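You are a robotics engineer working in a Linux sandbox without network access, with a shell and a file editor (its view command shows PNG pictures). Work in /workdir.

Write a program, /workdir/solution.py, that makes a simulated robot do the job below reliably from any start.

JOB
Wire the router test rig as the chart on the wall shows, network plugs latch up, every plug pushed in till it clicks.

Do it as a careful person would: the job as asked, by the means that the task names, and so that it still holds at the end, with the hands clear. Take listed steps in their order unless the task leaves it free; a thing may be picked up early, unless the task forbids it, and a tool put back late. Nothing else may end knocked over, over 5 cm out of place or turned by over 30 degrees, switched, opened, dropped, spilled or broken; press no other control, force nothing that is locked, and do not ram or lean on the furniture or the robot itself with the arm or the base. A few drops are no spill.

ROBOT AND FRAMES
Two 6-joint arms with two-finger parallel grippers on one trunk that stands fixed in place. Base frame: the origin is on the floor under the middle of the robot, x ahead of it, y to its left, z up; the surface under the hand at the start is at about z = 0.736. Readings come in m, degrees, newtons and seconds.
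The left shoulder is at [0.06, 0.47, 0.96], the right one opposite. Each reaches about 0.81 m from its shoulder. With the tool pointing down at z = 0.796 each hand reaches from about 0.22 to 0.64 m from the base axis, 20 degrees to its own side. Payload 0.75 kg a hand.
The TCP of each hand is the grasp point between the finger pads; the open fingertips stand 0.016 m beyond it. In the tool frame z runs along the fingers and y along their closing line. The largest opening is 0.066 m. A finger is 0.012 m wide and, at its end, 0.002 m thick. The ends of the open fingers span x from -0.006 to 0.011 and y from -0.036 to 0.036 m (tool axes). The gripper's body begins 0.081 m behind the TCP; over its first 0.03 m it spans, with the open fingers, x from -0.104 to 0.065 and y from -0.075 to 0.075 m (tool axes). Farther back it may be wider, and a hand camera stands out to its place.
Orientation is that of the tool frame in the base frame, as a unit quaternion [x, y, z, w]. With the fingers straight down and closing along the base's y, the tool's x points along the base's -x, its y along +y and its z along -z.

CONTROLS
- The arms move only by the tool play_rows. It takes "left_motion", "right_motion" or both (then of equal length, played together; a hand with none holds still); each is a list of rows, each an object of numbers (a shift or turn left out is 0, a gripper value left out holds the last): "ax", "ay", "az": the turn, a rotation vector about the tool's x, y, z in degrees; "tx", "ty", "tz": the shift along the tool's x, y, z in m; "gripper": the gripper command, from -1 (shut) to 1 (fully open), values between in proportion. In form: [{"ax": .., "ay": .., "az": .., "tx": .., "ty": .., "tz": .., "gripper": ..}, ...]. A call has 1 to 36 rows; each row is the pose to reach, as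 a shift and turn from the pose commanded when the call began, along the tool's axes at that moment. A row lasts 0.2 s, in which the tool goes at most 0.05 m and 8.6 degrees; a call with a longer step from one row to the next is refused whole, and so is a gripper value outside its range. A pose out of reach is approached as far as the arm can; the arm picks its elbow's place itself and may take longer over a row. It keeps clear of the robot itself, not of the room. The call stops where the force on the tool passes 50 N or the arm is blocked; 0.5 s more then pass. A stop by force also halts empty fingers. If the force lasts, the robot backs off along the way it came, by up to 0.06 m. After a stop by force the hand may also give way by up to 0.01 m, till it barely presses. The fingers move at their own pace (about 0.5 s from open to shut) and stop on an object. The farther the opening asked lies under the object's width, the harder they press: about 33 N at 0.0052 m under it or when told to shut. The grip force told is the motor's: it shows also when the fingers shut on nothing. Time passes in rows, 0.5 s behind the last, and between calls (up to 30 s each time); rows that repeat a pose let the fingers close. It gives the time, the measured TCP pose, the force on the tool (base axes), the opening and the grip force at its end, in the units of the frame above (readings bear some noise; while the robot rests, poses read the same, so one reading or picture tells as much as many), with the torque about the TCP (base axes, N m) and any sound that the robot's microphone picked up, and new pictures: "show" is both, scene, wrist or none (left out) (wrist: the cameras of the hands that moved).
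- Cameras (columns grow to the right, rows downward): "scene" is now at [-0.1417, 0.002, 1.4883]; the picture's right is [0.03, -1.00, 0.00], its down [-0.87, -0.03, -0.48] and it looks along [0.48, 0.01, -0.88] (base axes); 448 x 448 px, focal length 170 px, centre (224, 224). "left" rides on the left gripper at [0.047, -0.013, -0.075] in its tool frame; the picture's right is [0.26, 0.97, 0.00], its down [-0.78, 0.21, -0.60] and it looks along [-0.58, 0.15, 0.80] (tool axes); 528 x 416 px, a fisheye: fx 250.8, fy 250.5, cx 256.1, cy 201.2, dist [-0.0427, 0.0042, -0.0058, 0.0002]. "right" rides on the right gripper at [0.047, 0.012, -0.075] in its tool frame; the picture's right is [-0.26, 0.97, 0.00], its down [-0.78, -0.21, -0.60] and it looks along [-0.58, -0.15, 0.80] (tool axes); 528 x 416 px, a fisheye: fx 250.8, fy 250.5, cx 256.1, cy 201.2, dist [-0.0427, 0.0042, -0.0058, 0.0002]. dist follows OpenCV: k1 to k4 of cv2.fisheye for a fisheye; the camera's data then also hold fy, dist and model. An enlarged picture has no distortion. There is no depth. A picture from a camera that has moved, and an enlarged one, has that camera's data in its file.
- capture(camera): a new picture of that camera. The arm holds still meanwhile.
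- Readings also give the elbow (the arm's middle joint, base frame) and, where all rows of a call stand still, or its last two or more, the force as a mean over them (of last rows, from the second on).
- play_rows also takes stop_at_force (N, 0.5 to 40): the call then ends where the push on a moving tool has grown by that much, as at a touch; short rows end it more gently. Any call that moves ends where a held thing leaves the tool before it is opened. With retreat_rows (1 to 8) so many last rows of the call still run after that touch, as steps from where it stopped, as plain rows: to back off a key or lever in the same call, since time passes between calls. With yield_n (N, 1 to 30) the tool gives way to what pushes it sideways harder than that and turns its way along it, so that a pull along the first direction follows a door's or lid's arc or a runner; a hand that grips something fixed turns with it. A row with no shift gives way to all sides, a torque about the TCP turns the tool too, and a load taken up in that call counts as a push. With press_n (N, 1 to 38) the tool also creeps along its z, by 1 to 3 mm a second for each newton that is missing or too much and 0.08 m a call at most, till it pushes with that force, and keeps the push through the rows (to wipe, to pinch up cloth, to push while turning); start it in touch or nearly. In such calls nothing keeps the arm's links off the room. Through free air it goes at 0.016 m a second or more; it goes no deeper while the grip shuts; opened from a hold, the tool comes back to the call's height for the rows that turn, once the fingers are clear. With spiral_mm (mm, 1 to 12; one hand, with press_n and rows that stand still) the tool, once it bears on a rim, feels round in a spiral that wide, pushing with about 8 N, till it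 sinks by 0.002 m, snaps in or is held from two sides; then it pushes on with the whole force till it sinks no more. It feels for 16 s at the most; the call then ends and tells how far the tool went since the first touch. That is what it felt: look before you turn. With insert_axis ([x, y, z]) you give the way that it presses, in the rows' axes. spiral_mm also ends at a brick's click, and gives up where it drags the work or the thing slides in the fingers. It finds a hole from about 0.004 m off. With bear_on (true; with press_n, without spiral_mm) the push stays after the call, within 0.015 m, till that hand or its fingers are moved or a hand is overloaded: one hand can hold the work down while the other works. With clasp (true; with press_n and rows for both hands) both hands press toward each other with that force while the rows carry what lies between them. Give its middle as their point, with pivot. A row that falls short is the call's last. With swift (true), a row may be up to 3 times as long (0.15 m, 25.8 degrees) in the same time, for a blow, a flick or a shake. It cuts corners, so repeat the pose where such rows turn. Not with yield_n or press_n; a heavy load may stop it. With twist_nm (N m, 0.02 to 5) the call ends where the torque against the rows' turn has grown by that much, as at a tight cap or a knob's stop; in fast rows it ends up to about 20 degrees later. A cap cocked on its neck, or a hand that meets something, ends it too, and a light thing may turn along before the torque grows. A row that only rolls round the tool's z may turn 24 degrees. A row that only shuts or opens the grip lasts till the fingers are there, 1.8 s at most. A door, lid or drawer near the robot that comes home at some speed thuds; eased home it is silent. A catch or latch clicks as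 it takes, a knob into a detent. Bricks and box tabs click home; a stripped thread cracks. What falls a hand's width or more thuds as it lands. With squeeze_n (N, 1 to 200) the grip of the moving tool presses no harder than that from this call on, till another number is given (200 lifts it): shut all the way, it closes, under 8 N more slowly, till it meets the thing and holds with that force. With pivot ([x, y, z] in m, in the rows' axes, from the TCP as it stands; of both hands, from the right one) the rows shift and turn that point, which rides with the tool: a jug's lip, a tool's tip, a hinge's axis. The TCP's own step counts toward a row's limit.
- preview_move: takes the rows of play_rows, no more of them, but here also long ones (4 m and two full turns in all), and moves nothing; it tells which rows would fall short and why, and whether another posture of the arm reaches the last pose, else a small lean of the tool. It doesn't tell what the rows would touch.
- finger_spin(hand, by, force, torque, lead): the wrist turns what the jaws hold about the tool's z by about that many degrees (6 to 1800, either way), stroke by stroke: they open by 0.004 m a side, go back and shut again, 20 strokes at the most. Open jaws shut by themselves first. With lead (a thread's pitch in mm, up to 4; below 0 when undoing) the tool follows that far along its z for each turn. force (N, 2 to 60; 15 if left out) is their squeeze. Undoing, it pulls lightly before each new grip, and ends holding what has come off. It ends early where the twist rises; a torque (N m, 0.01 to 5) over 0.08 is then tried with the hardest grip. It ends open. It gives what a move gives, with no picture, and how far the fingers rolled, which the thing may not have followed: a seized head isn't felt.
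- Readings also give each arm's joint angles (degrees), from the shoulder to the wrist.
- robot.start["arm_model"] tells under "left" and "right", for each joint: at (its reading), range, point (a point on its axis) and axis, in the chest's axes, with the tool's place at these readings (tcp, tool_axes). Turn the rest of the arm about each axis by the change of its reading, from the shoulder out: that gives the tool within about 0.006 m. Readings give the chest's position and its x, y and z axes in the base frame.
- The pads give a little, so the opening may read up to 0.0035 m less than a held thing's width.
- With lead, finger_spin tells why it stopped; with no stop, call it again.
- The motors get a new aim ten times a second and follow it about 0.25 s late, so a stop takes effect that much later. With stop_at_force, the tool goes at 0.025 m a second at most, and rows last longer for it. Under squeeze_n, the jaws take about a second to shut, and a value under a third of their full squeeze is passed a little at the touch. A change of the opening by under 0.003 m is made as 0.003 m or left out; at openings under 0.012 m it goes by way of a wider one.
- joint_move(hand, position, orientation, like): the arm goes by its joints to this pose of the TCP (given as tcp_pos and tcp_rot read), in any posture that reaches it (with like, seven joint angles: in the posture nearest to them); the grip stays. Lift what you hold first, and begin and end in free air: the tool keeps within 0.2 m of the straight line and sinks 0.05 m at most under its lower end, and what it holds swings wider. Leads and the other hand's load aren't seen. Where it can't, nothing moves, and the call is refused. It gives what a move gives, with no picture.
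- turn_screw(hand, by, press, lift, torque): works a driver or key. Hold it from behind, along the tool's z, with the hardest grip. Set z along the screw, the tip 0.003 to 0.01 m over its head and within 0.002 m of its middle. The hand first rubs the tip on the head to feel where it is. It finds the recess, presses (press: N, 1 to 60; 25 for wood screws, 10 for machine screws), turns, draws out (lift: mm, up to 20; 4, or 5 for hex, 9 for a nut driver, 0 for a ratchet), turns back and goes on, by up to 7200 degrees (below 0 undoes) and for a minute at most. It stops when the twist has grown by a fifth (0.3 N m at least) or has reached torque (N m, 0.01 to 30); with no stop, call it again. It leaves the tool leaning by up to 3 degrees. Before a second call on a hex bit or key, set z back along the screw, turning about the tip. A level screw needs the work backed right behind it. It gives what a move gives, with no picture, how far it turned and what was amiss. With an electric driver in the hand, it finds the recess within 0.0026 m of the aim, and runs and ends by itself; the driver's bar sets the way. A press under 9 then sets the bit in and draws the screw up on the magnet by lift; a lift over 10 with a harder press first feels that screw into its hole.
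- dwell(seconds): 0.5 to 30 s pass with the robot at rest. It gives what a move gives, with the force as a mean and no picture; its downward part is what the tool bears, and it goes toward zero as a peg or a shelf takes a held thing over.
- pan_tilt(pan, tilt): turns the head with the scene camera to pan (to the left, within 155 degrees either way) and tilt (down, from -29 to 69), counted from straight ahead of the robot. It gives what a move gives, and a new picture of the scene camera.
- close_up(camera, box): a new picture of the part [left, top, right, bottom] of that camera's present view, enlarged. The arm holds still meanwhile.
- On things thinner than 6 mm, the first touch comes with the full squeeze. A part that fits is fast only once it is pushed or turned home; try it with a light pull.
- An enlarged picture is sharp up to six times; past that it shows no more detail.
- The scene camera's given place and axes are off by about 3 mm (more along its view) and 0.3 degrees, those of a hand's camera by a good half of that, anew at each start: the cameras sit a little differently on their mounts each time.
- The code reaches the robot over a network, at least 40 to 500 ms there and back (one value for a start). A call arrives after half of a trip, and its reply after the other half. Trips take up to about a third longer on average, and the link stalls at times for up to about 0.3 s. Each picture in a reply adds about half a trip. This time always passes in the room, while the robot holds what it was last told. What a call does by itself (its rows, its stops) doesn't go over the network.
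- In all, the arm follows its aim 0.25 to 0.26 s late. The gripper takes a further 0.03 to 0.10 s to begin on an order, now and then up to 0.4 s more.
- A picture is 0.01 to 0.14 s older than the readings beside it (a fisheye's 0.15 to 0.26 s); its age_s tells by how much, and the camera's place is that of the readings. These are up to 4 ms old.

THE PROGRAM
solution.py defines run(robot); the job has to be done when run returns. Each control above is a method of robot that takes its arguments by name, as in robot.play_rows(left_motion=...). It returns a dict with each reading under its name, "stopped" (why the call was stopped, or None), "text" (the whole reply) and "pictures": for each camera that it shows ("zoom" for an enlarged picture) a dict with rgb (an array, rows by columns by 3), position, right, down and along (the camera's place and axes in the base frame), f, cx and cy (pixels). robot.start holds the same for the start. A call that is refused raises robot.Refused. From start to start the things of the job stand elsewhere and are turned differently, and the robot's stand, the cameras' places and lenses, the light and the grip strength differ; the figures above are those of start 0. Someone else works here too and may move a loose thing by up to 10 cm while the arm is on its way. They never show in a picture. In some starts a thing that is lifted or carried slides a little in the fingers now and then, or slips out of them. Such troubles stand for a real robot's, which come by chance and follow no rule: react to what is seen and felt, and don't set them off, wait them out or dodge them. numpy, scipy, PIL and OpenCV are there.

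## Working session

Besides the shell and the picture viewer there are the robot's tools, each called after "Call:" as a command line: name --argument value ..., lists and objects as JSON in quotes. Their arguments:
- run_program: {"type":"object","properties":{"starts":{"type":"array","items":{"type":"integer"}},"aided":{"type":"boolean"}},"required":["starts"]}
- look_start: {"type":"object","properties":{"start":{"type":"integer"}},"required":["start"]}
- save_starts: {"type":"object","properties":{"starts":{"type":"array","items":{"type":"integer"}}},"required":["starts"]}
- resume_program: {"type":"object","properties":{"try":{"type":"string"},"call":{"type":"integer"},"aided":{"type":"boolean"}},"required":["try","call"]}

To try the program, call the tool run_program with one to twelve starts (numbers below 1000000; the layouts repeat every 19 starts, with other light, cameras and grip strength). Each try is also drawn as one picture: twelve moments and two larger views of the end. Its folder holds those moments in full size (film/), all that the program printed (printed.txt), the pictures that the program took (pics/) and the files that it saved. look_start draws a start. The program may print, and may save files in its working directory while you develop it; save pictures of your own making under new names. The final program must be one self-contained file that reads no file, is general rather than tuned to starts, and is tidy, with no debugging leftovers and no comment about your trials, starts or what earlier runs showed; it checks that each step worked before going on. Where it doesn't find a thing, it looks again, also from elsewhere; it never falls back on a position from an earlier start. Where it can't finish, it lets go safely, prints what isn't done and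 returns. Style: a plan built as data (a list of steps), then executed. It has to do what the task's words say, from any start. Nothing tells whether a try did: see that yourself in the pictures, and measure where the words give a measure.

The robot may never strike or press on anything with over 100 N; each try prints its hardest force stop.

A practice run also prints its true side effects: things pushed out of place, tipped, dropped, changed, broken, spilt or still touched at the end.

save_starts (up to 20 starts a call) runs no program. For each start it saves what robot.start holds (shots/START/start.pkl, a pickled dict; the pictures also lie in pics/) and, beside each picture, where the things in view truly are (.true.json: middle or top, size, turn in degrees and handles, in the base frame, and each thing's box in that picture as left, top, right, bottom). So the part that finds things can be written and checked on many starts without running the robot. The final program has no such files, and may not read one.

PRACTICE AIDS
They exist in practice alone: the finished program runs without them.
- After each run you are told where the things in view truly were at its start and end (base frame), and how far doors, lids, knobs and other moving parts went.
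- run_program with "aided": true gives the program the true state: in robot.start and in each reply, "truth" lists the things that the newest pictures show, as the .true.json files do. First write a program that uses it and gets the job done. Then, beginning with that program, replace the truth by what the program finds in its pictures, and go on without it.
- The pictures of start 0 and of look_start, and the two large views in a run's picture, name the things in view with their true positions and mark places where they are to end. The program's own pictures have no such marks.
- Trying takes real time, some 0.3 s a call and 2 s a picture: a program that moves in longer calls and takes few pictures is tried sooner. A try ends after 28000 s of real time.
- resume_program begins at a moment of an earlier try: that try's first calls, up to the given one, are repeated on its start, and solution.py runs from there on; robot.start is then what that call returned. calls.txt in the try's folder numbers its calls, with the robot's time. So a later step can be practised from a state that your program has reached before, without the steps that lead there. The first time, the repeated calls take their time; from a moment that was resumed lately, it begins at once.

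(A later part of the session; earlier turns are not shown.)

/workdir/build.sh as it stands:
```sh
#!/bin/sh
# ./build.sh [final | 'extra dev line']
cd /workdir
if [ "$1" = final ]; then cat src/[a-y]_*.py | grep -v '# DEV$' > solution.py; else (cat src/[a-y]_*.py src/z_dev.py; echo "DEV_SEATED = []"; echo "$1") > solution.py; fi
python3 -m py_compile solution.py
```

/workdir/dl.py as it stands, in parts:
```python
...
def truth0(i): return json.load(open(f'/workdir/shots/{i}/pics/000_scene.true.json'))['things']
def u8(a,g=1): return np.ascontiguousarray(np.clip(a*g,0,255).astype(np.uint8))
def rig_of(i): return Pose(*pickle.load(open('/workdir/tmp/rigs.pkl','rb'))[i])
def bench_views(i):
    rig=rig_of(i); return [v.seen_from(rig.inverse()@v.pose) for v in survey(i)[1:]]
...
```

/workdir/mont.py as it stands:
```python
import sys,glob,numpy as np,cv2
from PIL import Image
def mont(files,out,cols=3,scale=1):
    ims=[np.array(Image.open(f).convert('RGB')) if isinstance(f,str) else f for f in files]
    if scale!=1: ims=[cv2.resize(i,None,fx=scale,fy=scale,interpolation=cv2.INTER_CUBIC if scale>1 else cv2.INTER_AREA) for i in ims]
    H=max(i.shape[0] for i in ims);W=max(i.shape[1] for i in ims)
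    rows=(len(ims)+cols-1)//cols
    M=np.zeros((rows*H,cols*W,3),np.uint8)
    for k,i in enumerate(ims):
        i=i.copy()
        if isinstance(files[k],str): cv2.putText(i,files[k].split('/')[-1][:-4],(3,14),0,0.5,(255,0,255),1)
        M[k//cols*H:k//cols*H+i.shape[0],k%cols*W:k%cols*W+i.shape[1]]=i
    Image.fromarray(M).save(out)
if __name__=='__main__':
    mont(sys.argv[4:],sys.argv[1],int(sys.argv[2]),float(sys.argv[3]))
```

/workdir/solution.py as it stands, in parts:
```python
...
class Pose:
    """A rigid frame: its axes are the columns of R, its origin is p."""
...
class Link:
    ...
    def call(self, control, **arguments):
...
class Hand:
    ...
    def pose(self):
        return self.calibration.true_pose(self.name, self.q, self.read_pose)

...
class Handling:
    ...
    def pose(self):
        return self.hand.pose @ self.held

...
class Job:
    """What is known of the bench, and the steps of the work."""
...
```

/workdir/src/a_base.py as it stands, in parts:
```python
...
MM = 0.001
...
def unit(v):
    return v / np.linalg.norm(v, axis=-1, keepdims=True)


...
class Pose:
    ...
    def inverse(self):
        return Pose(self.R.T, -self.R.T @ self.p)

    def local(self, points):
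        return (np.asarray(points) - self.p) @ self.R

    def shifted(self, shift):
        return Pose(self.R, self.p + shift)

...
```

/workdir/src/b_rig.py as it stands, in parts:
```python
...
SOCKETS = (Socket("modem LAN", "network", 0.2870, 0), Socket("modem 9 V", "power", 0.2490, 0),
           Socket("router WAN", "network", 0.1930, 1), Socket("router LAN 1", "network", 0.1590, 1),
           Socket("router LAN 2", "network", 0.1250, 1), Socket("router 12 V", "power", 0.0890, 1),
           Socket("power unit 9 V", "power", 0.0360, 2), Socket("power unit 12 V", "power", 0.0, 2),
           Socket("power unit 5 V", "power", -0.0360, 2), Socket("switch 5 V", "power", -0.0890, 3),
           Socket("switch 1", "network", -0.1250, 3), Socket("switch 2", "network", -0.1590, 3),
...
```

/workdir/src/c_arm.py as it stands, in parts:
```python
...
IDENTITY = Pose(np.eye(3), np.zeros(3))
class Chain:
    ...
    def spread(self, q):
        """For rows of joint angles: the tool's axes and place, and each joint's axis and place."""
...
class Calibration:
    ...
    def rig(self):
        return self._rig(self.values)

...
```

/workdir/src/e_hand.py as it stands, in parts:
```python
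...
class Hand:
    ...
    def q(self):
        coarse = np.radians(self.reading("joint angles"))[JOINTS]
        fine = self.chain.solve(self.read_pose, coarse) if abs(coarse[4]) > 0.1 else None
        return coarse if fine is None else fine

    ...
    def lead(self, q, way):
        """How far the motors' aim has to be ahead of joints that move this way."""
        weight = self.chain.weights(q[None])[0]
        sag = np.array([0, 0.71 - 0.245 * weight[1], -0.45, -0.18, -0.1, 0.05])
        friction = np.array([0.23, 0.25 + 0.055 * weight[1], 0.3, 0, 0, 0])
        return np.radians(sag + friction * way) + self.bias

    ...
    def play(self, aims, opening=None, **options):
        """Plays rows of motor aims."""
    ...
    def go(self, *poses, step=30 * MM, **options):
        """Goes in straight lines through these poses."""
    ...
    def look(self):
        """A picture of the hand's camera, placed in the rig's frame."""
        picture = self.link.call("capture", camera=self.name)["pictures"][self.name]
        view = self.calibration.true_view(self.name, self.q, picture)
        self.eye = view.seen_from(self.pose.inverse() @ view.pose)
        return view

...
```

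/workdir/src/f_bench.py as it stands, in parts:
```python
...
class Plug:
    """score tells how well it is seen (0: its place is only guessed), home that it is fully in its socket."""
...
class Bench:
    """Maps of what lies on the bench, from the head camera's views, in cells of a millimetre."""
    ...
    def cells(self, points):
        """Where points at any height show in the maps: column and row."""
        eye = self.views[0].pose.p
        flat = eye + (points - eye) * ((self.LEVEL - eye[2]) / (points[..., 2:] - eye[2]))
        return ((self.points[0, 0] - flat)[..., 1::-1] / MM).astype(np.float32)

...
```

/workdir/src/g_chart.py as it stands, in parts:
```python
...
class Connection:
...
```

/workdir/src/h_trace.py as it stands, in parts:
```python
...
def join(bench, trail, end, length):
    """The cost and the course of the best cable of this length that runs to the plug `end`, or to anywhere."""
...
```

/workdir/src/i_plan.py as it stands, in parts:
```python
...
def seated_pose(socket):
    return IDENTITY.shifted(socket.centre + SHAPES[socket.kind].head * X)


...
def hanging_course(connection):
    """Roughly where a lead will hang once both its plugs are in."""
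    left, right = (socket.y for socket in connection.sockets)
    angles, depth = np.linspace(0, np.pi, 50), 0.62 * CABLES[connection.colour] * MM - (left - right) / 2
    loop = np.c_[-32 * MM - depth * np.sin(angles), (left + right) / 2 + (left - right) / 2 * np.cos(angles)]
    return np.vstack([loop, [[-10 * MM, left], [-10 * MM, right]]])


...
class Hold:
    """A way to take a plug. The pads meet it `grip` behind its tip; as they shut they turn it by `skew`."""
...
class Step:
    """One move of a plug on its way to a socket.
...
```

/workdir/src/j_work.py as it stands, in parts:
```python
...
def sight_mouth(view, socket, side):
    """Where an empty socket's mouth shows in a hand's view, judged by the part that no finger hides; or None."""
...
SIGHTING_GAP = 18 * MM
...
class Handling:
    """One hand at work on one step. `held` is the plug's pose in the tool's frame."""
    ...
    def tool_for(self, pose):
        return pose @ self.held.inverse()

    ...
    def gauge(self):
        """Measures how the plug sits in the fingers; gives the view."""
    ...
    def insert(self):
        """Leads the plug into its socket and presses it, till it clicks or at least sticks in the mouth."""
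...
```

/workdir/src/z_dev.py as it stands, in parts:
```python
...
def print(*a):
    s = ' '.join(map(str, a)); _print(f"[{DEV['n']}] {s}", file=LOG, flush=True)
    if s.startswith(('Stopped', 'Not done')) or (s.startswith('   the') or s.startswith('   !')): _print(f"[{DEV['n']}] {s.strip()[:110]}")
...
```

```bash
cd /workdir && cat lg.py sv.py hv.py both.sh op.py dl.py && python3 lg.py 019 | cut -c1-220 | head -150; ls runs | tail -12; df -h /workdir | tail -1
```

```text
"""lg.py RUN [from to]: compact log; with a range, full lines"""
import sys,glob,re
for d in sorted(glob.glob(f'runs/{sys.argv[1]}*')):
    L=open(d+'/log.txt').read().split('\n'); print('==',d)
    if len(sys.argv)>2:
        for l in L:
            m=re.match(r'\[(\d+)\]',l)
            if m and int(sys.argv[2])<=int(m[1])<=int(sys.argv[3]): print(re.sub(r' +',' ',l)[:190])
        continue
    k=-1; out=[]
    for l in L:
        m=re.match(r'\[(\d+)\] (plug in|hand over|tug|turn over|unplug|push home): (\w+) plug, (.*), (\w)\w+ hand',l)
        if 'survey' in l: k+=1
        if m: out.append(f'{k}@{m[1]}:{m[2].split()[0]} {m[3][:3]} {m[4][-9:].replace(" ","")} {m[5]}')
        elif re.match(r'\[\d+\]    the',l): out[-1]+=' !'+l.split('   the')[1][:28]
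    print(' | '.join(out))
import sys,glob,cv2,numpy as np
from PIL import Image
from mont import mont
d=glob.glob(f'runs/{sys.argv[1]}*')[0]; fs=sorted(glob.glob(d+'/survey_*.jpg'))
ks=[int(a) for a in sys.argv[2:]] or range(len(fs))
mont([np.array(Image.open(fs[k]))[30:385,110:860] for k in ks],'tmp/a.png',3 if len(ks)>2 else 2,0.7 if len(ks)>2 else 1.0)
from dl import *
d=glob.glob(f'runs/{sys.argv[1]}*')[0]; P=pickle.load(open(d+'/pics.pkl','rb')); want=sys.argv[2:]; ims=[]
for tag,kind,pic,cam,tool,gap,pose in P:
    if tag.split()[0] in want or tag.split()[1] in want:
        v=View(fat(pic),Pose(*cam)); im=u8(v.rgb,1.35); T=Pose(*pose)
        for q in v.project(T(outline(SHAPES[kind],v,T,1.5*MM).points)): cv2.circle(im,tuple(map(int,q+.5)),1,(255,0,255),-1)
        im=np.ascontiguousarray(im[::-1,::-1]); cv2.putText(im,tag,(5,25),0,0.9,(0,255,255),2); ims.append(cv2.resize(im,(300,300),interpolation=cv2.INTER_AREA))
mont(ims,'tmp/a.png',min(5,len(ims)),1)
#!/bin/sh
# both.sh RUN "survey ks" "hand calls"
cd /workdir; python3 sv.py $1 $2; cp tmp/a.png tmp/b.png; python3 hv.py $1 $3; python3 -c "
from PIL import Image
a,b=Image.open('tmp/b.png'),Image.open('tmp/a.png'); c=Image.new('RGB',(max(a.width,b.width),a.height+b.height)); c.paste(a,(0,0)); c.paste(b,(0,a.height)); c.save('tmp/a.png')"
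"""offline planner: op.py RUN k [k..]"""
from dl import *
np.set_printoptions(precision=1,suppress=True)
def fmt(T): return f'{(T.p*1000).round(1)} {Rotation.from_matrix(T.R).as_euler("ZYX",degrees=True).round(1)}'
def dev_survey(job): pass
import dl; dl.dev_survey=dev_survey
class R: start=pickle.load(open('shots/0/start.pkl','rb')); Refused=KeyError
def load(run,k):
    d=glob.glob(f'runs/{run}*')[0]; S=pickle.load(open(d+'/surveys.pkl','rb')); job=Job(R)
    try: _,job.calibration.values,r,p=pickle.load(open(d+'/cal.pkl','rb')); job.calibration.first_rig=Pose(r,p)
    except FileNotFoundError: job.calibration.first_rig=rig_of(int(d.split('start')[1])%19)
    job.connections=[Connection(c,(SOCKETS[a],SOCKETS[b])) for c,a,b in [('yellow',4,10),('black',8,9),('black',1,6),('black',5,7),('green',12,13),('blue',0,2)]]
    job.planner=Planner(job.hands,job.connections); n,V,P=S[k][:3]
    job.plugs=[Plug(c,Pose(r,t),s,None if so is None else SOCKETS[so],so is not None) for c,r,t,s,so in P]
    job.bonds={frozenset(job.plugs[i] for i in l):min(m/2,14) for l,m in S[k][3] if None not in l and m<1e9}
    job.rig_views=lambda *a: [View(fat(p),Pose(r,t)) for p,r,t in V]
    return job
if __name__=='__main__':
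  ims=[]
  for k in map(int,sys.argv[2:]):
    job=load(sys.argv[1],k); t0=time.time(); job.survey(); t1=time.time(); plan=job.planner.plan(job.bench,job.leads); print(k,'time',round(t1-t0,1),round(time.time()-t1,1),[round(l.margin) for l in job.leads if l.margin<1e9])
    B=job.bench; im=u8(B.rgb,1.2)
    for q in job.planner.clutter.hanging: cv2.circle(im,tuple(map(int,B.cells(q*[1,1,0]+B.LEVEL*Z))),1,(255,255,255),-1)
    for s in plan[:4]:
        print('  ',s.action,s.plug.colour,SOCKETS.index(s.socket),s.hold.hand.name,round(np.degrees(s.hold.tilt)),round(np.degrees(s.hold.skew)),round(s.hold.grip*1000),round(s.hold.opening*1000),s.hold.back_out,round(float(s.cost),1),fmt(s.plug.pose),round(float(s.plug.score),2))
        cv2.putText(im,f'{SOCKETS.index(s.socket)}{s.action[0]}',tuple(map(int,B.cells(s.plug.pose.p))),0,0.45,(255,0,0),1)
        if s.action=='tug': cv2.arrowedLine(im,tuple(map(int,B.cells(s.place.p))),tuple(map(int,B.cells(s.place.p+s.pull))),(255,0,255),1,cv2.LINE_AA)
        if s.action=='hand over': T=job.planner.free_place(s); cv2.arrowedLine(im,tuple(map(int,B.cells(T(-0.04*X)))),tuple(map(int,B.cells(T.p))),(0,255,255),1,cv2.LINE_AA)
    ims.append(im[30:410,110:860])
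  mont(ims,'tmp/a.png',2,1.1)
import glob,json,pickle,sys,time
from PIL import Image
from mont import mont
for _f in sorted(glob.glob('/workdir/src/[a-y]_*.py')): exec(compile(open(_f).read(),_f,'exec'))
np.set_printoptions(precision=4,suppress=True,linewidth=220)
def loadpic(f):
    p={k:(np.array(v) if isinstance(v,list) else v) for k,v in json.load(open(f[:-4]+'.json')).items()}
    p['rgb']=np.array(Image.open(f).convert('RGB')); return p
def survey(i):
    d=glob.glob(f'/workdir/runs/00[456]_start{i}')[0]
    return [View(loadpic(f'{d}/pics/00{k}_zoom.png')) for k in (4,5,6,7)]
def truth0(i): return json.load(open(f'/workdir/shots/{i}/pics/000_scene.true.json'))['things']
def u8(a,g=1): return np.ascontiguousarray(np.clip(a*g,0,255).astype(np.uint8))
def rig_of(i): return Pose(*pickle.load(open('/workdir/tmp/rigs.pkl','rb'))[i])
def bench_views(i):
    rig=rig_of(i); return [v.seen_from(rig.inverse()@v.pose) for v in survey(i)[1:]]
def fat(p): return {**p,'rgb':cv2.imdecode(p['png'],-1)} if 'png' in p else p
def dev(*a): pass
== runs/019_start4

== runs/019_start5
0@49:plug gre ationLAN r | 1@80:plug gre switch3 r ! plug sits badly in the fing | 2@99:plug gre switch3 r ! fingers stand 14.5 mm apart | 3@112:hand gre switch3 r ! fingers stand 14.5 mm apart | 4@124:tug gre switch3 r 
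== runs/019_start6
0@49:plug blu outerWAN l ! plug sits badly in the fing | 1@69:plug blu modemLAN l | 2@96:plug blu outerWAN l | 3@124:plug bla unit9V l | 4@150:plug bla modem9V l | 5@178:plug gre switch3 r | 6@209:plug gre ationLAN r | 7
== runs/019_start7
0@49:plug bla uter12V l | 1@77:plug bla unit12V l | 2@105:plug gre switch3 r | 3@135:plug gre ationLAN r | 4@161:plug bla modem9V l | 5@192:plug bla unit9V l | 6@220:plug blu outerWAN l | 7@246:plug blu modemLAN l | 8@27
015_start0
016_start20
016_start31
017_start0
018_start0
018_start1
018_start2
018_start3
019_start4
019_start5
019_start6
019_start7
/dev/vda        252G  2.1G   80G   3% /
```

```bash
cd /workdir && python3 lg.py 019; python3 lg.py 019_start7 350 420; grep -n "" runs/019_start7/calls.txt | sed -n '376,384p' | cut -c1-400
```

```text
== runs/019_start4

== runs/019_start5
0@49:plug gre ationLAN r | 1@80:plug gre switch3 r ! plug sits badly in the fing | 2@99:plug gre switch3 r ! fingers stand 14.5 mm apart | 3@112:hand gre switch3 r ! fingers stand 14.5 mm apart | 4@124:tug gre switch3 r | 5@139:plug gre switch3 r | 6@165:plug bla unit9V l | 7@194:plug bla modem9V l | 8@221:plug blu outerWAN l | 9@251:tug blu modemLAN l | 10@264:plug blu modemLAN l ! plug sits badly in the fing | 11@304:plug blu modemLAN l ! fingers stand 14.9 mm apart | 12@317:tug blu modemLAN l | 13@331:plug bla witch5V r | 14@362:plug bla unit5V r | 15@391:hand blu modemLAN l ! plug isn't where it was see | 16@401:plug blu modemLAN l ! fingers stand 14.9 mm apart | 17@413:tug blu modemLAN l | 18@427:plug bla uter12V l | 19@455:tug bla unit12V l | 20@468:tug bla unit12V l | 21@481:plug bla unit12V l | 22@509:tug yel switch1 l | 23@524:plug yel switch1 r | 24@554:plug yel terLAN2 l ! left hand was stopped: stop | 25@576:plug yel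 terLAN2 l ! plug can't be made out in t
== runs/019_start6
0@49:plug blu outerWAN l ! plug sits badly in the fing | 1@69:plug blu modemLAN l | 2@96:plug blu outerWAN l | 3@124:plug bla unit9V l | 4@150:plug bla modem9V l | 5@178:plug gre switch3 r | 6@209:plug gre ationLAN r | 7@238:plug bla unit12V r | 8@265:plug bla uter12V l | 9@296:plug yel switch1 r | 10@328:hand yel terLAN2 r | 11@346:plug bla witch5V r | 12@375:plug bla unit5V r | 13@403:plug yel terLAN2 l ! plug isn't where it was see | 14@411:tug yel terLAN2 r | 15@426:plug yel terLAN2 l
== runs/019_start7
0@49:plug bla uter12V l | 1@77:plug bla unit12V l | 2@105:plug gre switch3 r | 3@135:plug gre ationLAN r | 4@161:plug bla modem9V l | 5@192:plug bla unit9V l | 6@220:plug blu outerWAN l | 7@246:plug blu modemLAN l | 8@272:plug yel switch1 r | 9@302:plug yel terLAN2 l | 10@332:plug bla witch5V r | 11@361:plug bla unit5V r ! plug is not fully in power  | 12@391:push bla unit5V r ! plug is not in power unit 5 | 15@452:plug bla unit5V r
== runs/019_start7
[352] press [1. 0.1 0.4] -> [10.1 0.7 -0.7] snap ): it sank and bears again, or is held fro
[355] seat [ 1.2 0.4 -0.6] [0.1 0.8 0.3] share 0.67 9
[361] survey [39, 39, 7] 0 unseen
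[361] plug in: black plug, power unit 5 V, right hand
[361] at [-29. -85.1 4.8] [-17.9 1.6 0. ] tilt 18 skew 0 grip 26 open 18 [(8, 'p', 2.7)] back out
[363] spot [-26.1 -85.9 2.8] [-18.4 0.8 0.1] share 0.55 gap 25.5
[365] low [ 0.6 0.9 -1.2] force [-7.4 -7. 6.2]
[366] shut [ 0.3 -1.3 -1.3] gap 10.1
[369] gauge [-52. -79.1 29.7] [-17.8 -0.2 -0.6] share 0.78 gap 10.1
[372] gauge [-19.3 -36.1 27.7] [-0.7 0. 0.2] share 0.76 gap 10.1
[372] socket 0.70 [0.3 0.5]
[372] held [-24.3 1.2 20.2] room 9.6
[379] press [ 1.4 0.3 -0.2] -> [ 8.7 1.3 -5.1] None 
[380] press [ 8.7 1.3 -5.1] -> [ 9.5 1. -4.9] None 
[381] press [ 9.5 1. -4.9] -> [ 9.3 1.3 -4.8] None ): the arm was blocked; the commanded pose
[382] gauge [ 7. -35.2 28.3] [ 5. -8.9 3.1] share 0.78 gap 9.5
[385] seat [-3.6 0.3 0.2] [ 1.9 -1.1 -0. ] share 0.80 8
[385] the plug is not fully in power unit 5 V
[391] survey [39, 39, 90] 0 unseen
[391] push home: black plug, power unit 5 V, right hand
[391] at [ 5.4 -35.7 28.2] [ 1.9 -1.1 -0. ] tilt 25 skew 0 grip 24 open 24 [(8, 'p', -11.9)] 
[394] seat [-3.5 0.3 -0. ] [ 1.7 -1. 0.3] share 0.74 8
[399] low [-1.7 -0.3 0. ] force [-0.5 0.2 3.1]
[400] shut [-1.3 0.1 0.1] gap 9.8
[402] press [ 5.5 -0.1 0.2] -> [ 6.9 -0.2 -3. ] None 
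[403] press [ 6.9 -0.2 -3. ] -> [ 7.4 -0.2 -3.1] None 
[404] press [ 7.4 -0.2 -3.1] -> [ 7.8 -0.3 -3.3] None 
[407] seat [ 2.4 -2. -0. ] [0.5 0.1 0. ] share 0.16 8
[407] seat [ 7.4 -1.6 -0.8] [0.8 8.8 0.1] share 0.29 8
[407] socket 0.62 [0.1 0.5]
[409] stop stopped in row 3 (right hand): the force on the tool passed its limit at 50 N (the readings are from after the stop); the commanded pose is now the measured one
[415] survey [39, 39, 115] 0 unseen
[417] seat [ 0.4 -0.7 -0. ] [ 0.2 -0.5 0.1] share 0.85 0
[419] seat [ 1.3 -0.6 -0.3] [-0.4 -0.1 -0.1] share 0.64 1
376:376 766.7 s play_rows
377:377 768.0 s play_rows
378:378 769.3 s play_rows
379:379 787.0 s play_rows
380:380 804.5 s play_rows
381:381 814.4 s play_rows
382:382 814.8 s close_up
383:383 816.7 s play_rows
384:384 818.4 s play_rows
```

```bash
cd /workdir && python3 sv.py 019_start7 0 2 4 6 8 10 12 14 -1
```

```text
(no output)
```

View /workdir/tmp/a.png

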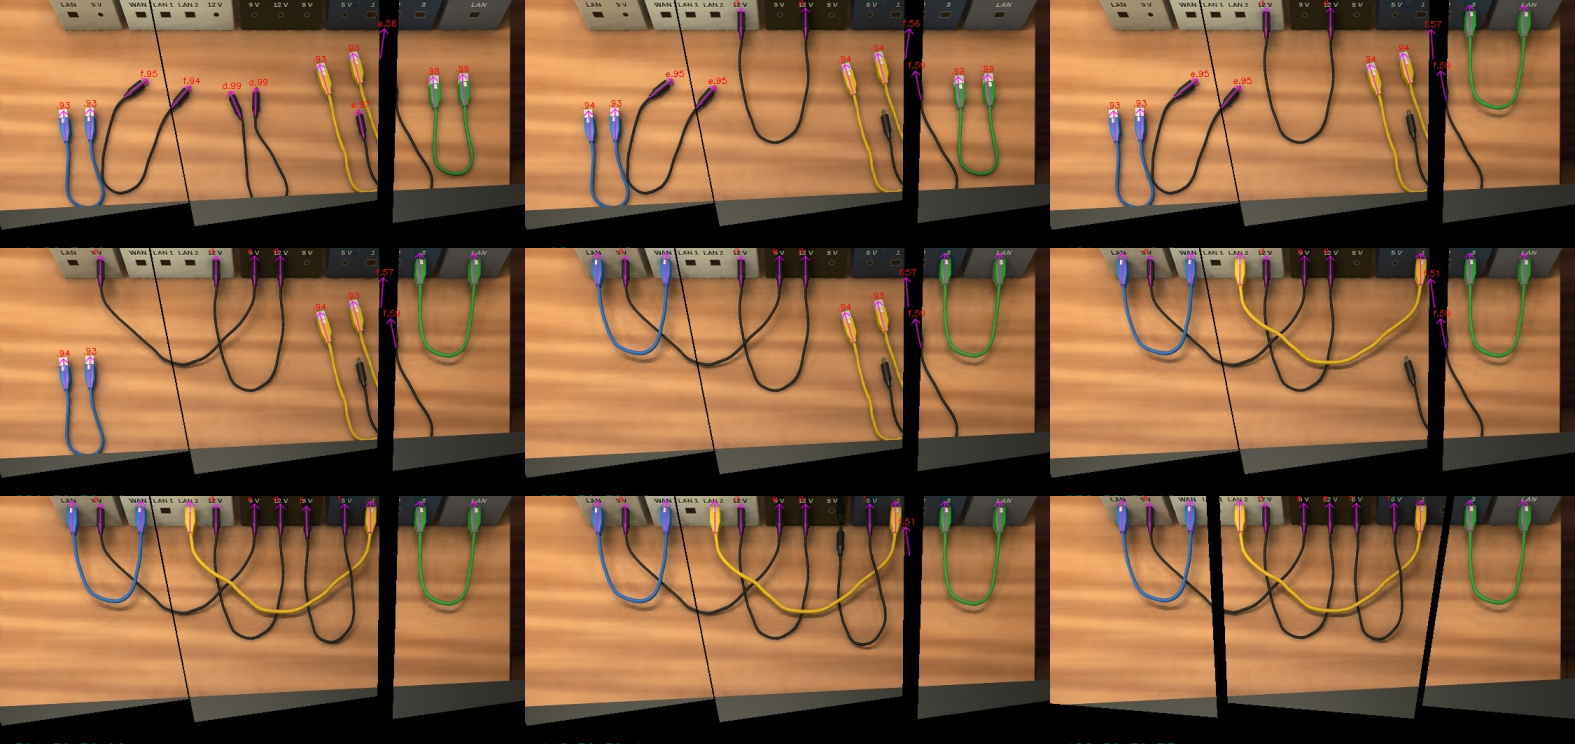

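```bash
cd /workdir && cat > mkexp.py <<'EOF'
"""mkexp.py RUN body.py : dev build + calibration of RUN + body (defines exp(job))"""
import sys,subprocess,base64,glob
subprocess.run(['./build.sh'])
d=glob.glob(f'runs/{sys.argv[1]}*')[0]
s=f'''
import base64
def run(robot):
    model, values, r, p = pickle.loads(base64.b64decode({base64.b64encode(open(d+"/cal.pkl","rb").read())!r}))
    robot.start['arm_model'] = model
    if 'clock' not in robot.start: robot.start.update(robot.dwell(seconds=0.5))
    job = Job(robot); job.calibration.values = values; job.calibration.first_rig = job.rig = Pose(r, p); DEV['kind'] = 'power'
    try: exp(job)
    finally: pickle.dump(DEV['pics'], open('pics.pkl', 'wb'))
'''
open('solution.py','a').write(s+open(sys.argv[2]).read())
EOF
cat > tmp/e1.py <<'EOF'
def exp(job):
    h = job.hands[1]; h.aim = h.q; t0 = h.pose
    h.link.call('play_rows', right_motion=[{}]*2, press_n=3, insert_axis=(X @ h.pose.R).tolist())
    _print('after', (h.pose.p - t0.p)*1000)
    for k in range(2):
        r = h.link.call('play_rows', right_motion=[{}]*8, press_n=34, insert_axis=(X @ h.pose.R).tolist())
        _print('after', (h.pose.p - t0.p)*1000, r.get('heard'), r['stopped'], r['right_wrist_force'], r['clock']); _print(r['text'][:400])
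        if r.get('heard'): break
EOF
python3 mkexp.py 019_start7 tmp/e1.py
```

```text
(no output)
```

Call:
resume_program --try "019_start7" --call 401

```text
start 7: the program ran to its end; ended at 857 s after 3 calls; force stops 6, the hardest at 50 N; side effects: rig lead a is still touched; picture: runs/020_start7/film.png
truly, at the start (base frame, m): blue network lead middle [0.259, 0.258, 0.744]; blue network plug middle [0.332, 0.278, 0.747], turned -88.0 degrees; blue network plug middle [0.332, 0.242, 0.747], turned -92.0 degrees; yellow network lead middle [0.286, -0.144, 0.745]; yellow network plug middle [0.38, -0.095, 0.747], turned -76.0 degrees; yellow network plug middle [0.393, -0.142, 0.747], turned -78.0 degrees; green network lead middle [0.28, -0.274, 0.744]; green network plug middle [0.353, -0.251, 0.747], turned -89.0 degrees; green network plug middle [0.354, -0.293, 0.747], turned -89.0 degrees; power lead middle [0.295, 0.19, 0.743]; power plug middle [0.382, 0.174, 0.746], turned -144.0 degrees; power plug middle [0.366, 0.111, 0.746], turned -133.0 degrees; power lead middle [0.262, 0.001, 0.743]; power plug middle [0.351, 0.034, 0.746], turned -70.0 degrees; power plug middle [0.354, 0.004, 0.746], turned -95.0 degrees; power lead middle [0.254, -0.2, 0.743]
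truly, at the end (base frame, m): blue network lead middle [0.388, 0.208, 0.764]; blue network plug middle [0.462, 0.251, 0.771], turned -93.0 degrees; blue network plug middle [0.457, 0.157, 0.771], turned -93.0 degrees; yellow network lead middle [0.367, -0.031, 0.76]; yellow network plug middle [0.454, 0.089, 0.771], turned -92.0 degrees; yellow network plug middle [0.441, -0.16, 0.771], turned -95.0 degrees; green network lead middle [0.363, -0.262, 0.764]; green network plug middle [0.438, -0.228, 0.771], turned -93.0 degrees; green network plug middle [0.434, -0.303, 0.771], turned -93.0 degrees; power lead middle [0.377, 0.109, 0.757]; power plug middle [0.458, 0.213, 0.771], turned -93.0 degrees; power plug middle [0.447, 0.001, 0.771], turned -93.0 degrees; power lead middle [0.357, 0.012, 0.754]; power plug middle [0.45, 0.054, 0.771], turned -93.0 degrees; power plug middle [0.446, -0.035, 0.771], turned -93.0 degrees; power lead middle [0.349, -0.097, 0.753]
after [0.2 0.2 0. ]
after [ 3.4  1.6 -8.8] None stopped in row 7 (right hand): the force on the tool passed its limit at 50 N (the readings are from after the stop); the commanded pose is now the measured one [2.1, 4.5, 1.8] 855.1
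clock: 855.1
left_tcp_pos: [0.218, 0.4808, 1.0946]
left_tcp_rot: [0.0, 1.0, 0.002, -0.011]
left_wrist_force: [-0.9, 0.1, -1.5]
left_mean force: [-0.81, -0.05, -1.11]
left_ft_torque: [0.0, -0.09, -0.01]
left_finger_gap: 0.0241
left_grip_force: 0.1
left_joint angles: [-3.6, -36.7, 0.0, 115.5, -0.3, 102.5, -3.6]
left_elbow: [-0.0711, 0.4621, 1.2359]
right_tcp_pos: [0.4323, -0.0661, 0.7738]
right_tcp_
after [  4.6   2.  -10.7] None stopped in row 6 (right hand): the force on the tool passed its limit at 50 N (the readings are from after the stop); the commanded pose is now the measured one [6.4, 8.8, 0.7] 857.1
clock: 857.1
left_tcp_pos: [0.218, 0.4808, 1.0946]
left_tcp_rot: [0.0, 1.0, 0.002, -0.011]
left_wrist_force: [-0.8, -0.3, -1.8]
left_mean force: [-1.55, -0.19, -1.4]
left_ft_torque: [-0.05, -0.09, -0.02]
left_finger_gap: 0.0241
left_grip_force: 0.1
left_joint angles: [-3.6, -36.7, 0.0, 115.5, -0.3, 102.5, -3.6]
left_elbow: [-0.0711, 0.4621, 1.2359]
right_tcp_pos: [0.4336, -0.0659, 0.7718]
right_tc
```

```bash
cd /workdir && cat > tmp/e1.py <<'EOF'
def compliance(h):
    _, p, axes, points = (part[0] for part in h.chain.spread(h.q[None]))
    J = h.calibration.rig.R.T @ np.cross(axes, p - points).T
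    return J @ np.diag(np.radians([.85,.41,.28,.1,.05,0])) @ J.T
def exp(job):
    h = job.hands[1]; s = SOCKETS[8]
    h.link.call('play_rows', right_motion=[{}]*2, press_n=3, insert_axis=(X @ h.pose.R).tolist()); h.aim = h.q + h.lead(h.q, 0)
    h.look(); plug = Plug('black', seated_pose(s))
    w = Handling(Step('plug in', plug, s, Hold(h, 0.43, 0.0235), 0), None); w.held = h.pose.inverse() @ IDENTITY.shifted(s.centre + 5.5*MM*X)
    _print('C mm/N', (compliance(h)*1000).round(2).tolist())
    for name, depth in (('sp6',5),('yield',5),('skew',5),('sp3',5),('sp3',3),('spskew',3),('sp6',3),('yield',3),('skew',3),('sp1',5)):
        try:
            h.go(h.pose.shifted(-(w.pose.p[0] + 18*MM)*X), step=4*MM, free=False); w.gauge()
            h.go(w.tool_for(IDENTITY.shifted(s.centre - SIGHTING_GAP * X)), step=5 * MM)
            seen = sight_mouth(w.gauge(), s, h.side); w.mouth = s.centre if seen is None else seen
            for d in (-12, -8, -5, -2, 1, 3, 5, 7)[:6 + 2*(depth > 3)]:
                h.go(w.tool_for(IDENTITY.shifted(w.mouth + d * MM * X)), free=d < 0)
            b = w.pose.p - w.mouth; t = h.link.readings['clock']
            ax = unit(compliance(h) @ X) if 'skew' in name else X
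            o = {'sp6': dict(spiral_mm=6), 'sp3': dict(spiral_mm=3), 'sp1': dict(spiral_mm=1), 'spskew': dict(spiral_mm=3), 'yield': dict(yield_n=1.5), 'skew': {}}[name]
            r = h.play([h.aim] * (5 if 'sp' in name else 10), press_n=32, insert_axis=(ax @ h.pose.R).tolist(), **o)
            h.bias, h.trust = np.zeros(6), np.zeros(6); h.aim = h.q + h.lead(h.q, 0)
            _print(name, 'held', w.held.p*1000, b*1000, '->', (w.pose.p - w.mouth)*1000, r.get('heard'), str(r['stopped'])[28:70], round(r['clock'] - t, 1), f'gap {h.gap*1000:.1f}')
        except Trouble as e:
            _print(name, e); break
EOF
python3 mkexp.py 019_start7 tmp/e1.py
```

```text
(no output)
```

Call:
resume_program --try "019_start7" --call 401

```text
start 7: the program ran to its end; ended at 1013 s after 85 calls; force stops 5, the hardest at 50 N; side effects: rig lead a is still touched; picture: runs/021_start7/film.png
truly, at the start (base frame, m): blue network lead middle [0.259, 0.258, 0.744]; blue network plug middle [0.332, 0.278, 0.747], turned -88.0 degrees; blue network plug middle [0.332, 0.242, 0.747], turned -92.0 degrees; yellow network lead middle [0.286, -0.144, 0.745]; yellow network plug middle [0.38, -0.095, 0.747], turned -76.0 degrees; yellow network plug middle [0.393, -0.142, 0.747], turned -78.0 degrees; green network lead middle [0.28, -0.274, 0.744]; green network plug middle [0.353, -0.251, 0.747], turned -89.0 degrees; green network plug middle [0.354, -0.293, 0.747], turned -89.0 degrees; power lead middle [0.295, 0.19, 0.743]; power plug middle [0.382, 0.174, 0.746], turned -144.0 degrees; power plug middle [0.366, 0.111, 0.746], turned -133.0 degrees; power lead middle [0.262, 0.001, 0.743]; power plug middle [0.351, 0.034, 0.746], turned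 -70.0 degrees; power plug middle [0.354, 0.004, 0.746], turned -95.0 degrees; power lead middle [0.254, -0.2, 0.743]
truly, at the end (base frame, m): blue network lead middle [0.388, 0.208, 0.764]; blue network plug middle [0.462, 0.251, 0.771], turned -93.0 degrees; blue network plug middle [0.457, 0.157, 0.771], turned -93.0 degrees; yellow network lead middle [0.367, -0.032, 0.76]; yellow network plug middle [0.454, 0.089, 0.771], turned -91.0 degrees; yellow network plug middle [0.441, -0.16, 0.771], turned -95.0 degrees; green network lead middle [0.363, -0.262, 0.764]; green network plug middle [0.438, -0.228, 0.771], turned -93.0 degrees; green network plug middle [0.434, -0.303, 0.771], turned -93.0 degrees; power lead middle [0.377, 0.109, 0.757]; power plug middle [0.458, 0.213, 0.771], turned -93.0 degrees; power plug middle [0.447, 0.001, 0.771], turned -93.0 degrees; power lead middle [0.357, 0.013, 0.754]; power plug middle [0.45, 0.054, 0.771], turned -93.0 degrees; power plug middle [0.446, -0.035, 0.771], turned -93.0 degrees; power lead middle [0.349, -0.105, 0.757]
C mm/N [[2.9, -1.79, 0.65], [-1.79, 2.43, 1.01], [0.65, 1.01, 2.52]]
sp6 held [-23.4   0.   20.7] [ 0.9  0.1 -4.2] -> [11.   0.9 -1.1] snap ): the force on the tool passed its limit  12.8 gap 9.8
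yield held [-23.5   1.1  21.6] [ 2.7  0.4 -0.6] -> [  7.    2.3 -10.8] None  2.9 gap 10.1
skew held [-24.    0.7  10.7] [5.3 0.1 2.7] -> [3.8 0.5 2.7] None ): the force on the tool passed its limit  2.6 gap 9.5
sp3 held [-22.9   0.6  14. ] [2.7 0.3 0.3] -> [10.5  0.3 -3. ] snap ): the force on the tool passed its limit  10.4 gap 9.8
sp3 held [-22.7   0.8  12.8] [ 2.1  1.2 -0.2] -> [ 8.   0.8 -1.2] None ): the force on the tool passed its limit  4.4 gap 9.5
spskew held [-23.1   1.   13.6] [ 1.5 -0.2 -1.2] -> [ 6.9 -0.5  4.3] None  22.1 gap 9.8
sp6 the right hand was stopped: stopped in row 2 (right hand): the force on the tool passed its limit at 50 N (the readings are from after the stop); the commanded pose is now the measured one
```

```bash
cd /workdir
python3 lg.py 019_start5 80 123; python3 lg.py 019_start5 264 316; ./both.sh 019_start5 "0 1 2 9 10 11" "82 101 114 266 306 393 403"
```

```text
== runs/019_start5
[80] survey [32, 39, 38] 0 unseen
[80] plug in: green plug, switch 3, right hand
[80] at [ -1.3 -207.6 5.5] [11.2 0.9 -0.7] tilt 18 skew 0 grip 23 open 28 [(12, 'p', -5.4), (6, 'p', 1.8), (2, 'p', 1.8), (0, 'p', 2.0), (1, 'p', 2.1), (9, 'p', 3.1), (5, 'p', 3.2), (7, 'p',
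[82] spot [ -1. -208. 4.8] [11.4 2.2 -8.7] share 0.98 gap 32.0
[84] low [ 1.2 1.2 -2.2] force [-3.7 -3.2 4.1]
[85] shut [ 1.1 1.6 -2.4] gap 13.2
[87] gauge [ -5.4 -204.3 28.4] [12.1 2.7 -2.9] share 0.95 gap 13.2
[87] latch 0.22
[90] gauge [ -21. -193.8 26.4] [ 0.2 0.1 -0.1] share 0.95 gap 13.2
[90] socket 0.69 [-0.1 -0. ]
[90] held [-19.8 0.7 17.9] room 0.6
[90] the plug sits badly in the fingers
[99] survey [33, 40, 39] 0 unseen
[99] plug in: green plug, switch 3, right hand
[99] at [ -24.8 -172.4 5.7] [29.3 0.5 -0.5] tilt 25 skew 0 grip 23 open 28 [(12, 'p', -2.9), (6, 'p', 1.8), (2, 'p', 1.8), (0, 'p', 2.0), (1, 'p', 2.1), (9, 'p', 3.1), (5, 'p', 3.2), (7, 'p'
[101] spot [ -24.9 -172.6 5.4] [ 29.5 0.6 -10.7] share 0.94 gap 32.3
[104] low [-0.5 -0.6 -2.1] force [-7.4 -7.7 9.7]
[105] shut [-2.1 2.3 -1.7] gap 14.5
[105] the fingers stand 14.5 mm apart, so they don't hold the plug
[112] survey [35, 41, 39] 0 unseen
[112] hand over: green plug, switch 3, right hand
[112] at [ -26.4 -169.1 5.6] [31. 0.7 -0.4] tilt 12 skew 0 grip 23 open 28 [(12, 'h', -2.2), (6, 'p', 1.8), (2, 'p', 1.8), (0, 'p', 2.0), (1, 'p', 2.1), (9, 'p', 3.1), (5, 'p', 3.2), (7, 'p'
[114] spot [ -26.5 -169.4 5.3] [ 31. 0.7 -10.6] share 0.96 gap 31.7
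[116] low [ 1.6 -0.1 -2.7] force [-6.8 -7.2 5.8]
[117] shut [ 1.2 0.7 -2.6] gap 14.5
[117] the fingers stand 14.5 mm apart, so they don't hold the plug
== runs/019_start5
[264] survey [67, 35, 39] 0 unseen
[264] plug in: blue plug, modem LAN, left hand
[264] at [ -1.5 255. 5.7] [ 4. 0.9 -0.5] tilt 18 skew 0 grip 23 open 28 [(0, 'p', 1.0), (9, 'p', 3.1), (5, 'p', 3.2), (7, 'p', 3.4), (8, 'p', 3.5), (4, 'p', 5.6), (10, 'p', 5.6)] 
[266] spot [ -1.1 255.5 6.5] [ 4.4 -0.1 -9.7] share 0.70 gap 32.3
[269] low [ 0.7 -0.3 -0.1] force [-9.4 5.5 11.2]
[270] shut [ 1.1 -1. 0. ] gap 13.2
[272] gauge [-11. 254.7 18.9] [4. 6.2 0.3] share 0.65 gap 12.9
[272] latch 0.21
[275] gauge [-17.5 283.9 22.8] [ 0.5 11.9 -0.6] share 0.89 gap 12.9
[275] socket 0.94 [0.1 0.4]
[275] held [-17. 1.8 28. ] room 2.9
[282] press [-0.9 -3.8 -0.9] -> [ 2. -5.7 -2. ] None 
[283] gauge [ 0.6 281.7 28.1] [-1.1 0.1 -0.8] share 0.93 gap 13.2
[285] gauge [ -3.4 282.5 37. ] [-1.5 0.8 -0.2] share 0.91 gap 13.2
[285] socket -1.00 [-0. -0.]
[285] held [-16.7 2. 26.3] room 1.5
[292] press [ 0.2 -2.4 0.3] -> [ 1.8 -3.1 0.3] None 
[293] gauge [ 0.6 283.5 29.5] [-2.7 0.1 2.3] share 0.91 gap 13.2
[295] gauge [ -4.9 284.6 37.2] [-1. -0. 0.5] share 0.89 gap 13.2
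[295] socket -1.00 [-0. -0.]
[295] held [-16.3 1.6 24.7] room 0.3
[295] the plug sits badly in the fingers
[297] stop stopped in row 6 (left hand): the force on the tool passed its limit at 50 N (the readings are from after the stop); the commanded pose is now the measured one
[304] survey [70, 34, 37] 0 unseen
[304] plug in: blue plug, modem LAN, left hand
[304] at [ -0.2 244.1 5.7] [-0.7 0.8 -0.7] tilt 40 skew 0 grip 23 open 28 [(0, 'p', 1.8), (9, 'p', 3.1), (8, 'p', 3.5), (5, 'p', 5.2), (4, 'p', 5.6), (10, 'p', 5.6), (7, 't', 7.0)] 
[307] spot [ 0. 244. 6.4] [ -0.8 0.6 -11.5] share 0.90 gap 32.3
[309] low [ 2.9 -2.9 3.2] force [-11.2 5.9 17.6]
[310] shut [ 3.8 -1.2 2.8] gap 14.9
[310] the fingers stand 14.9 mm apart, so they don't hold the plug
```

View /workdir/tmp/a.png

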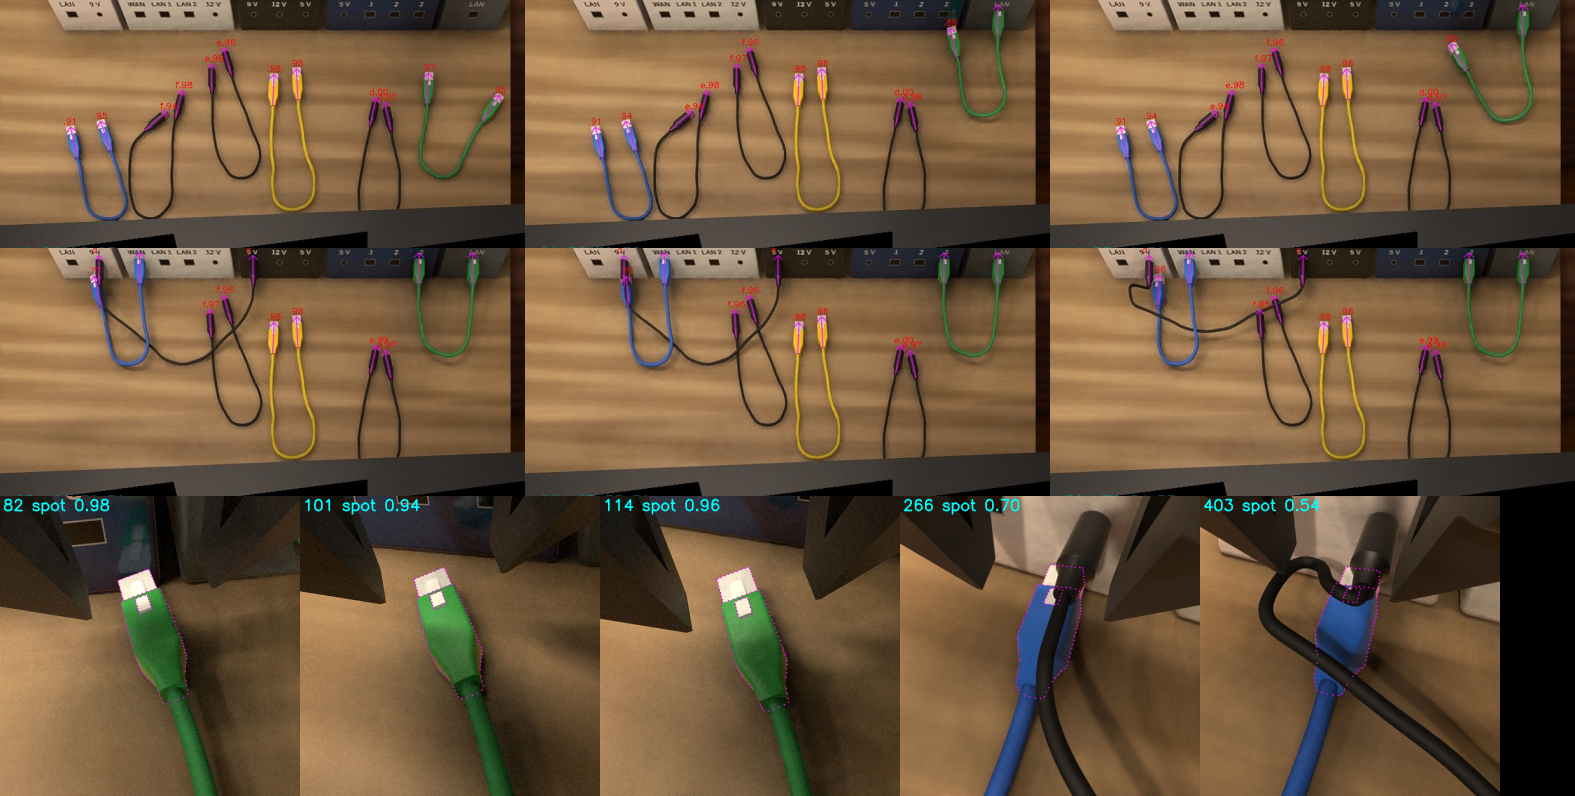

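```bash
cd /workdir && cat > tmp/z1.py <<'EOF'
import sys; sys.path.insert(0,'/workdir')
from dl import *
ims=[]
for i in range(19):
    B=Bench(bench_views(i)); im=u8(B.rgb,1.2)
    for c,a,b in (('blue',0,2),('green',12,13),('yellow',4,10)):
        q=hanging_course(Connection(c,(SOCKETS[a],SOCKETS[b])))[:-2]
        cv2.polylines(im,[B.cells(np.c_[q,np.full(len(q),B.LEVEL)]).astype(np.int32)],False,(255,255,255),1)
    im=np.ascontiguousarray(im[55:375,130:860]); cv2.putText(im,str(i),(5,300),0,1.2,(0,255,255),3); ims.append(im)
mont(ims,'tmp/a.png',4,0.6)
EOF
python3 tmp/z1.py
```

```text
Traceback (most recent call last):
  File "/workdir/tmp/z1.py", line 5, in <module>
    B=Bench(bench_views(i)); im=u8(B.rgb,1.2)
            ~~~~~~~~~~~^^^
  File "/workdir/dl.py", line 16, in bench_views
    rig=rig_of(i); return [v.seen_from(rig.inverse()@v.pose) for v in survey(i)[1:]]
                                                                      ~~~~~~^^^
  File "/workdir/dl.py", line 11, in survey
    return [View(loadpic(f'{d}/pics/00{k}_zoom.png')) for k in (4,5,6,7)]
                 ~~~~~~~^^^^^^^^^^^^^^^^^^^^^^^^^^^^
  File "/workdir/dl.py", line 7, in loadpic
    p={k:(np.array(v) if isinstance(v,list) else v) for k,v in json.load(open(f[:-4]+'.json')).items()}
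                                                                         ~~~~^^^^^^^^^^^^^^^^
FileNotFoundError: [Errno 2] No such file or directory: '/workdir/runs/005_start0/pics/004_zoom.json'
```

View /workdir/tmp/a.png

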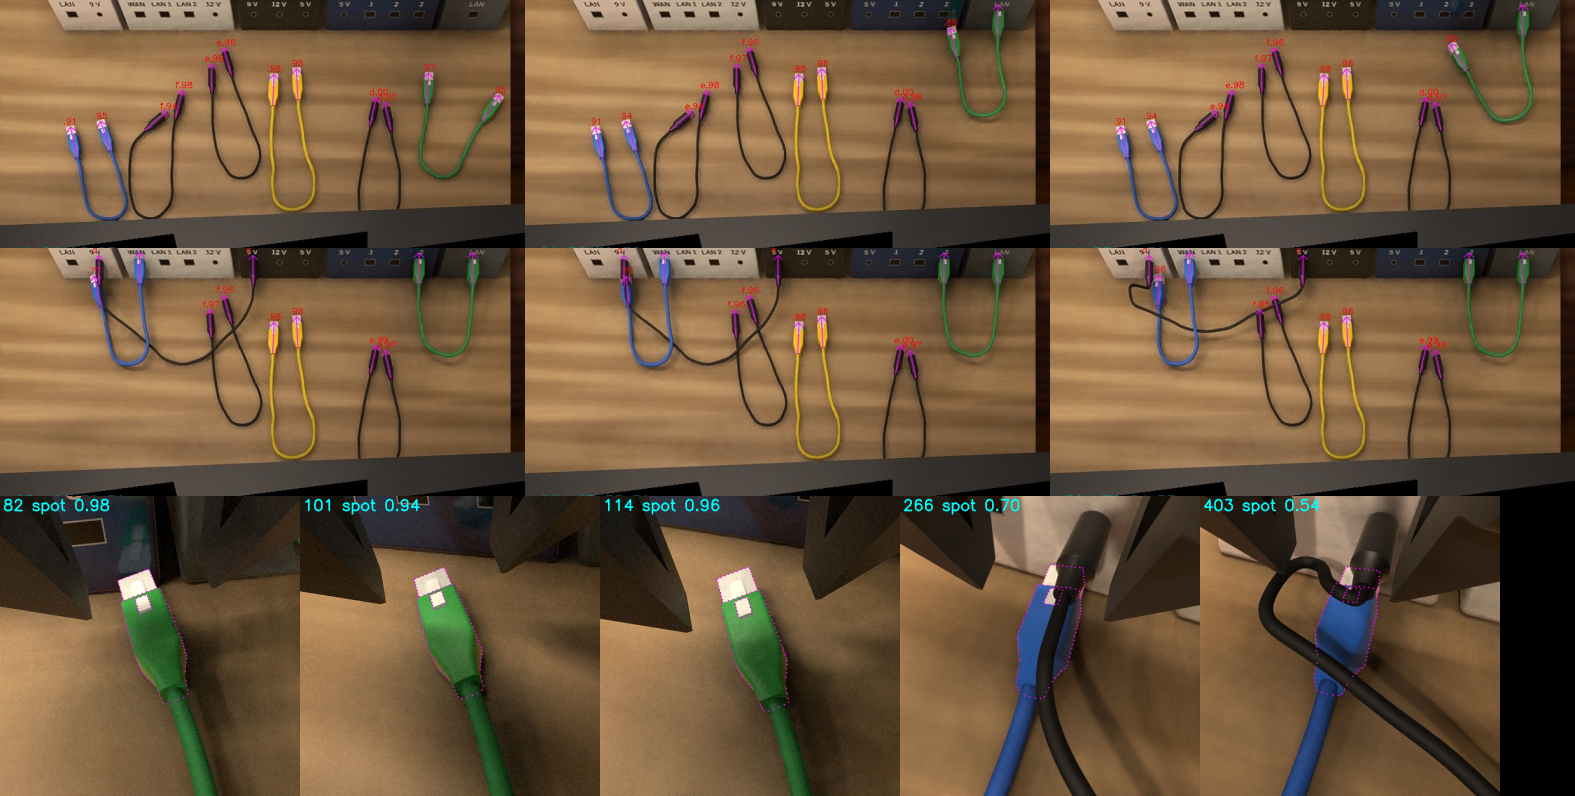

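```bash
cd /workdir && ls shots | tr '\n' ' '; ls shots/3 shots/3/pics; ls -la tmp/*.pkl | head -20; python3 - <<'EOF'
import sys; sys.path.insert(0,'/workdir')
from dl import *
for i in range(19):
    try:
        rig=rig_of(i); out=[]
        for t in truth0(i):
            if 'plug' in t['name']: p=rig.local(np.array(t['middle']))*1000; out.append((round(p[1]),round(p[0]),t['name'][0]))
        print(i,f'rig {rig.p[0]*1000:.0f},{rig.p[1]*1000:.0f}',' '.join(f'{c}{y}/{x}' for y,x,c in sorted(out,reverse=True)))
    except Exception as e: print(i,repr(e)[:100])
EOF
```

```text
0 1 10 11 12 13 14 15 16 17 18 2 3 4 5 6 7 8 9 shots/3:
pics
start.pkl

shots/3/pics:
000_left.json
000_left.png
000_left.true.json
000_right.json
000_right.png
000_right.true.json
000_scene.json
000_scene.png
000_scene.true.json
-rw-r--r-- 1 agent agent 40889 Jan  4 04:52 tmp/plugs.pkl
-rw-r--r-- 1 agent agent  3200 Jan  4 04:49 tmp/rigs.pkl
0 KeyError('middle')
1 KeyError('middle')
2 KeyError('middle')
3 KeyError('middle')
4 KeyError('middle')
5 KeyError('middle')
6 KeyError('middle')
7 KeyError('middle')
8 KeyError('middle')
9 KeyError('middle')
10 KeyError('middle')
11 KeyError('middle')
12 KeyError('middle')
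13 KeyError('middle')
14 KeyError('middle')
15 KeyError('middle')
16 KeyError('middle')
17 KeyError('middle')
18 KeyError('middle')
```

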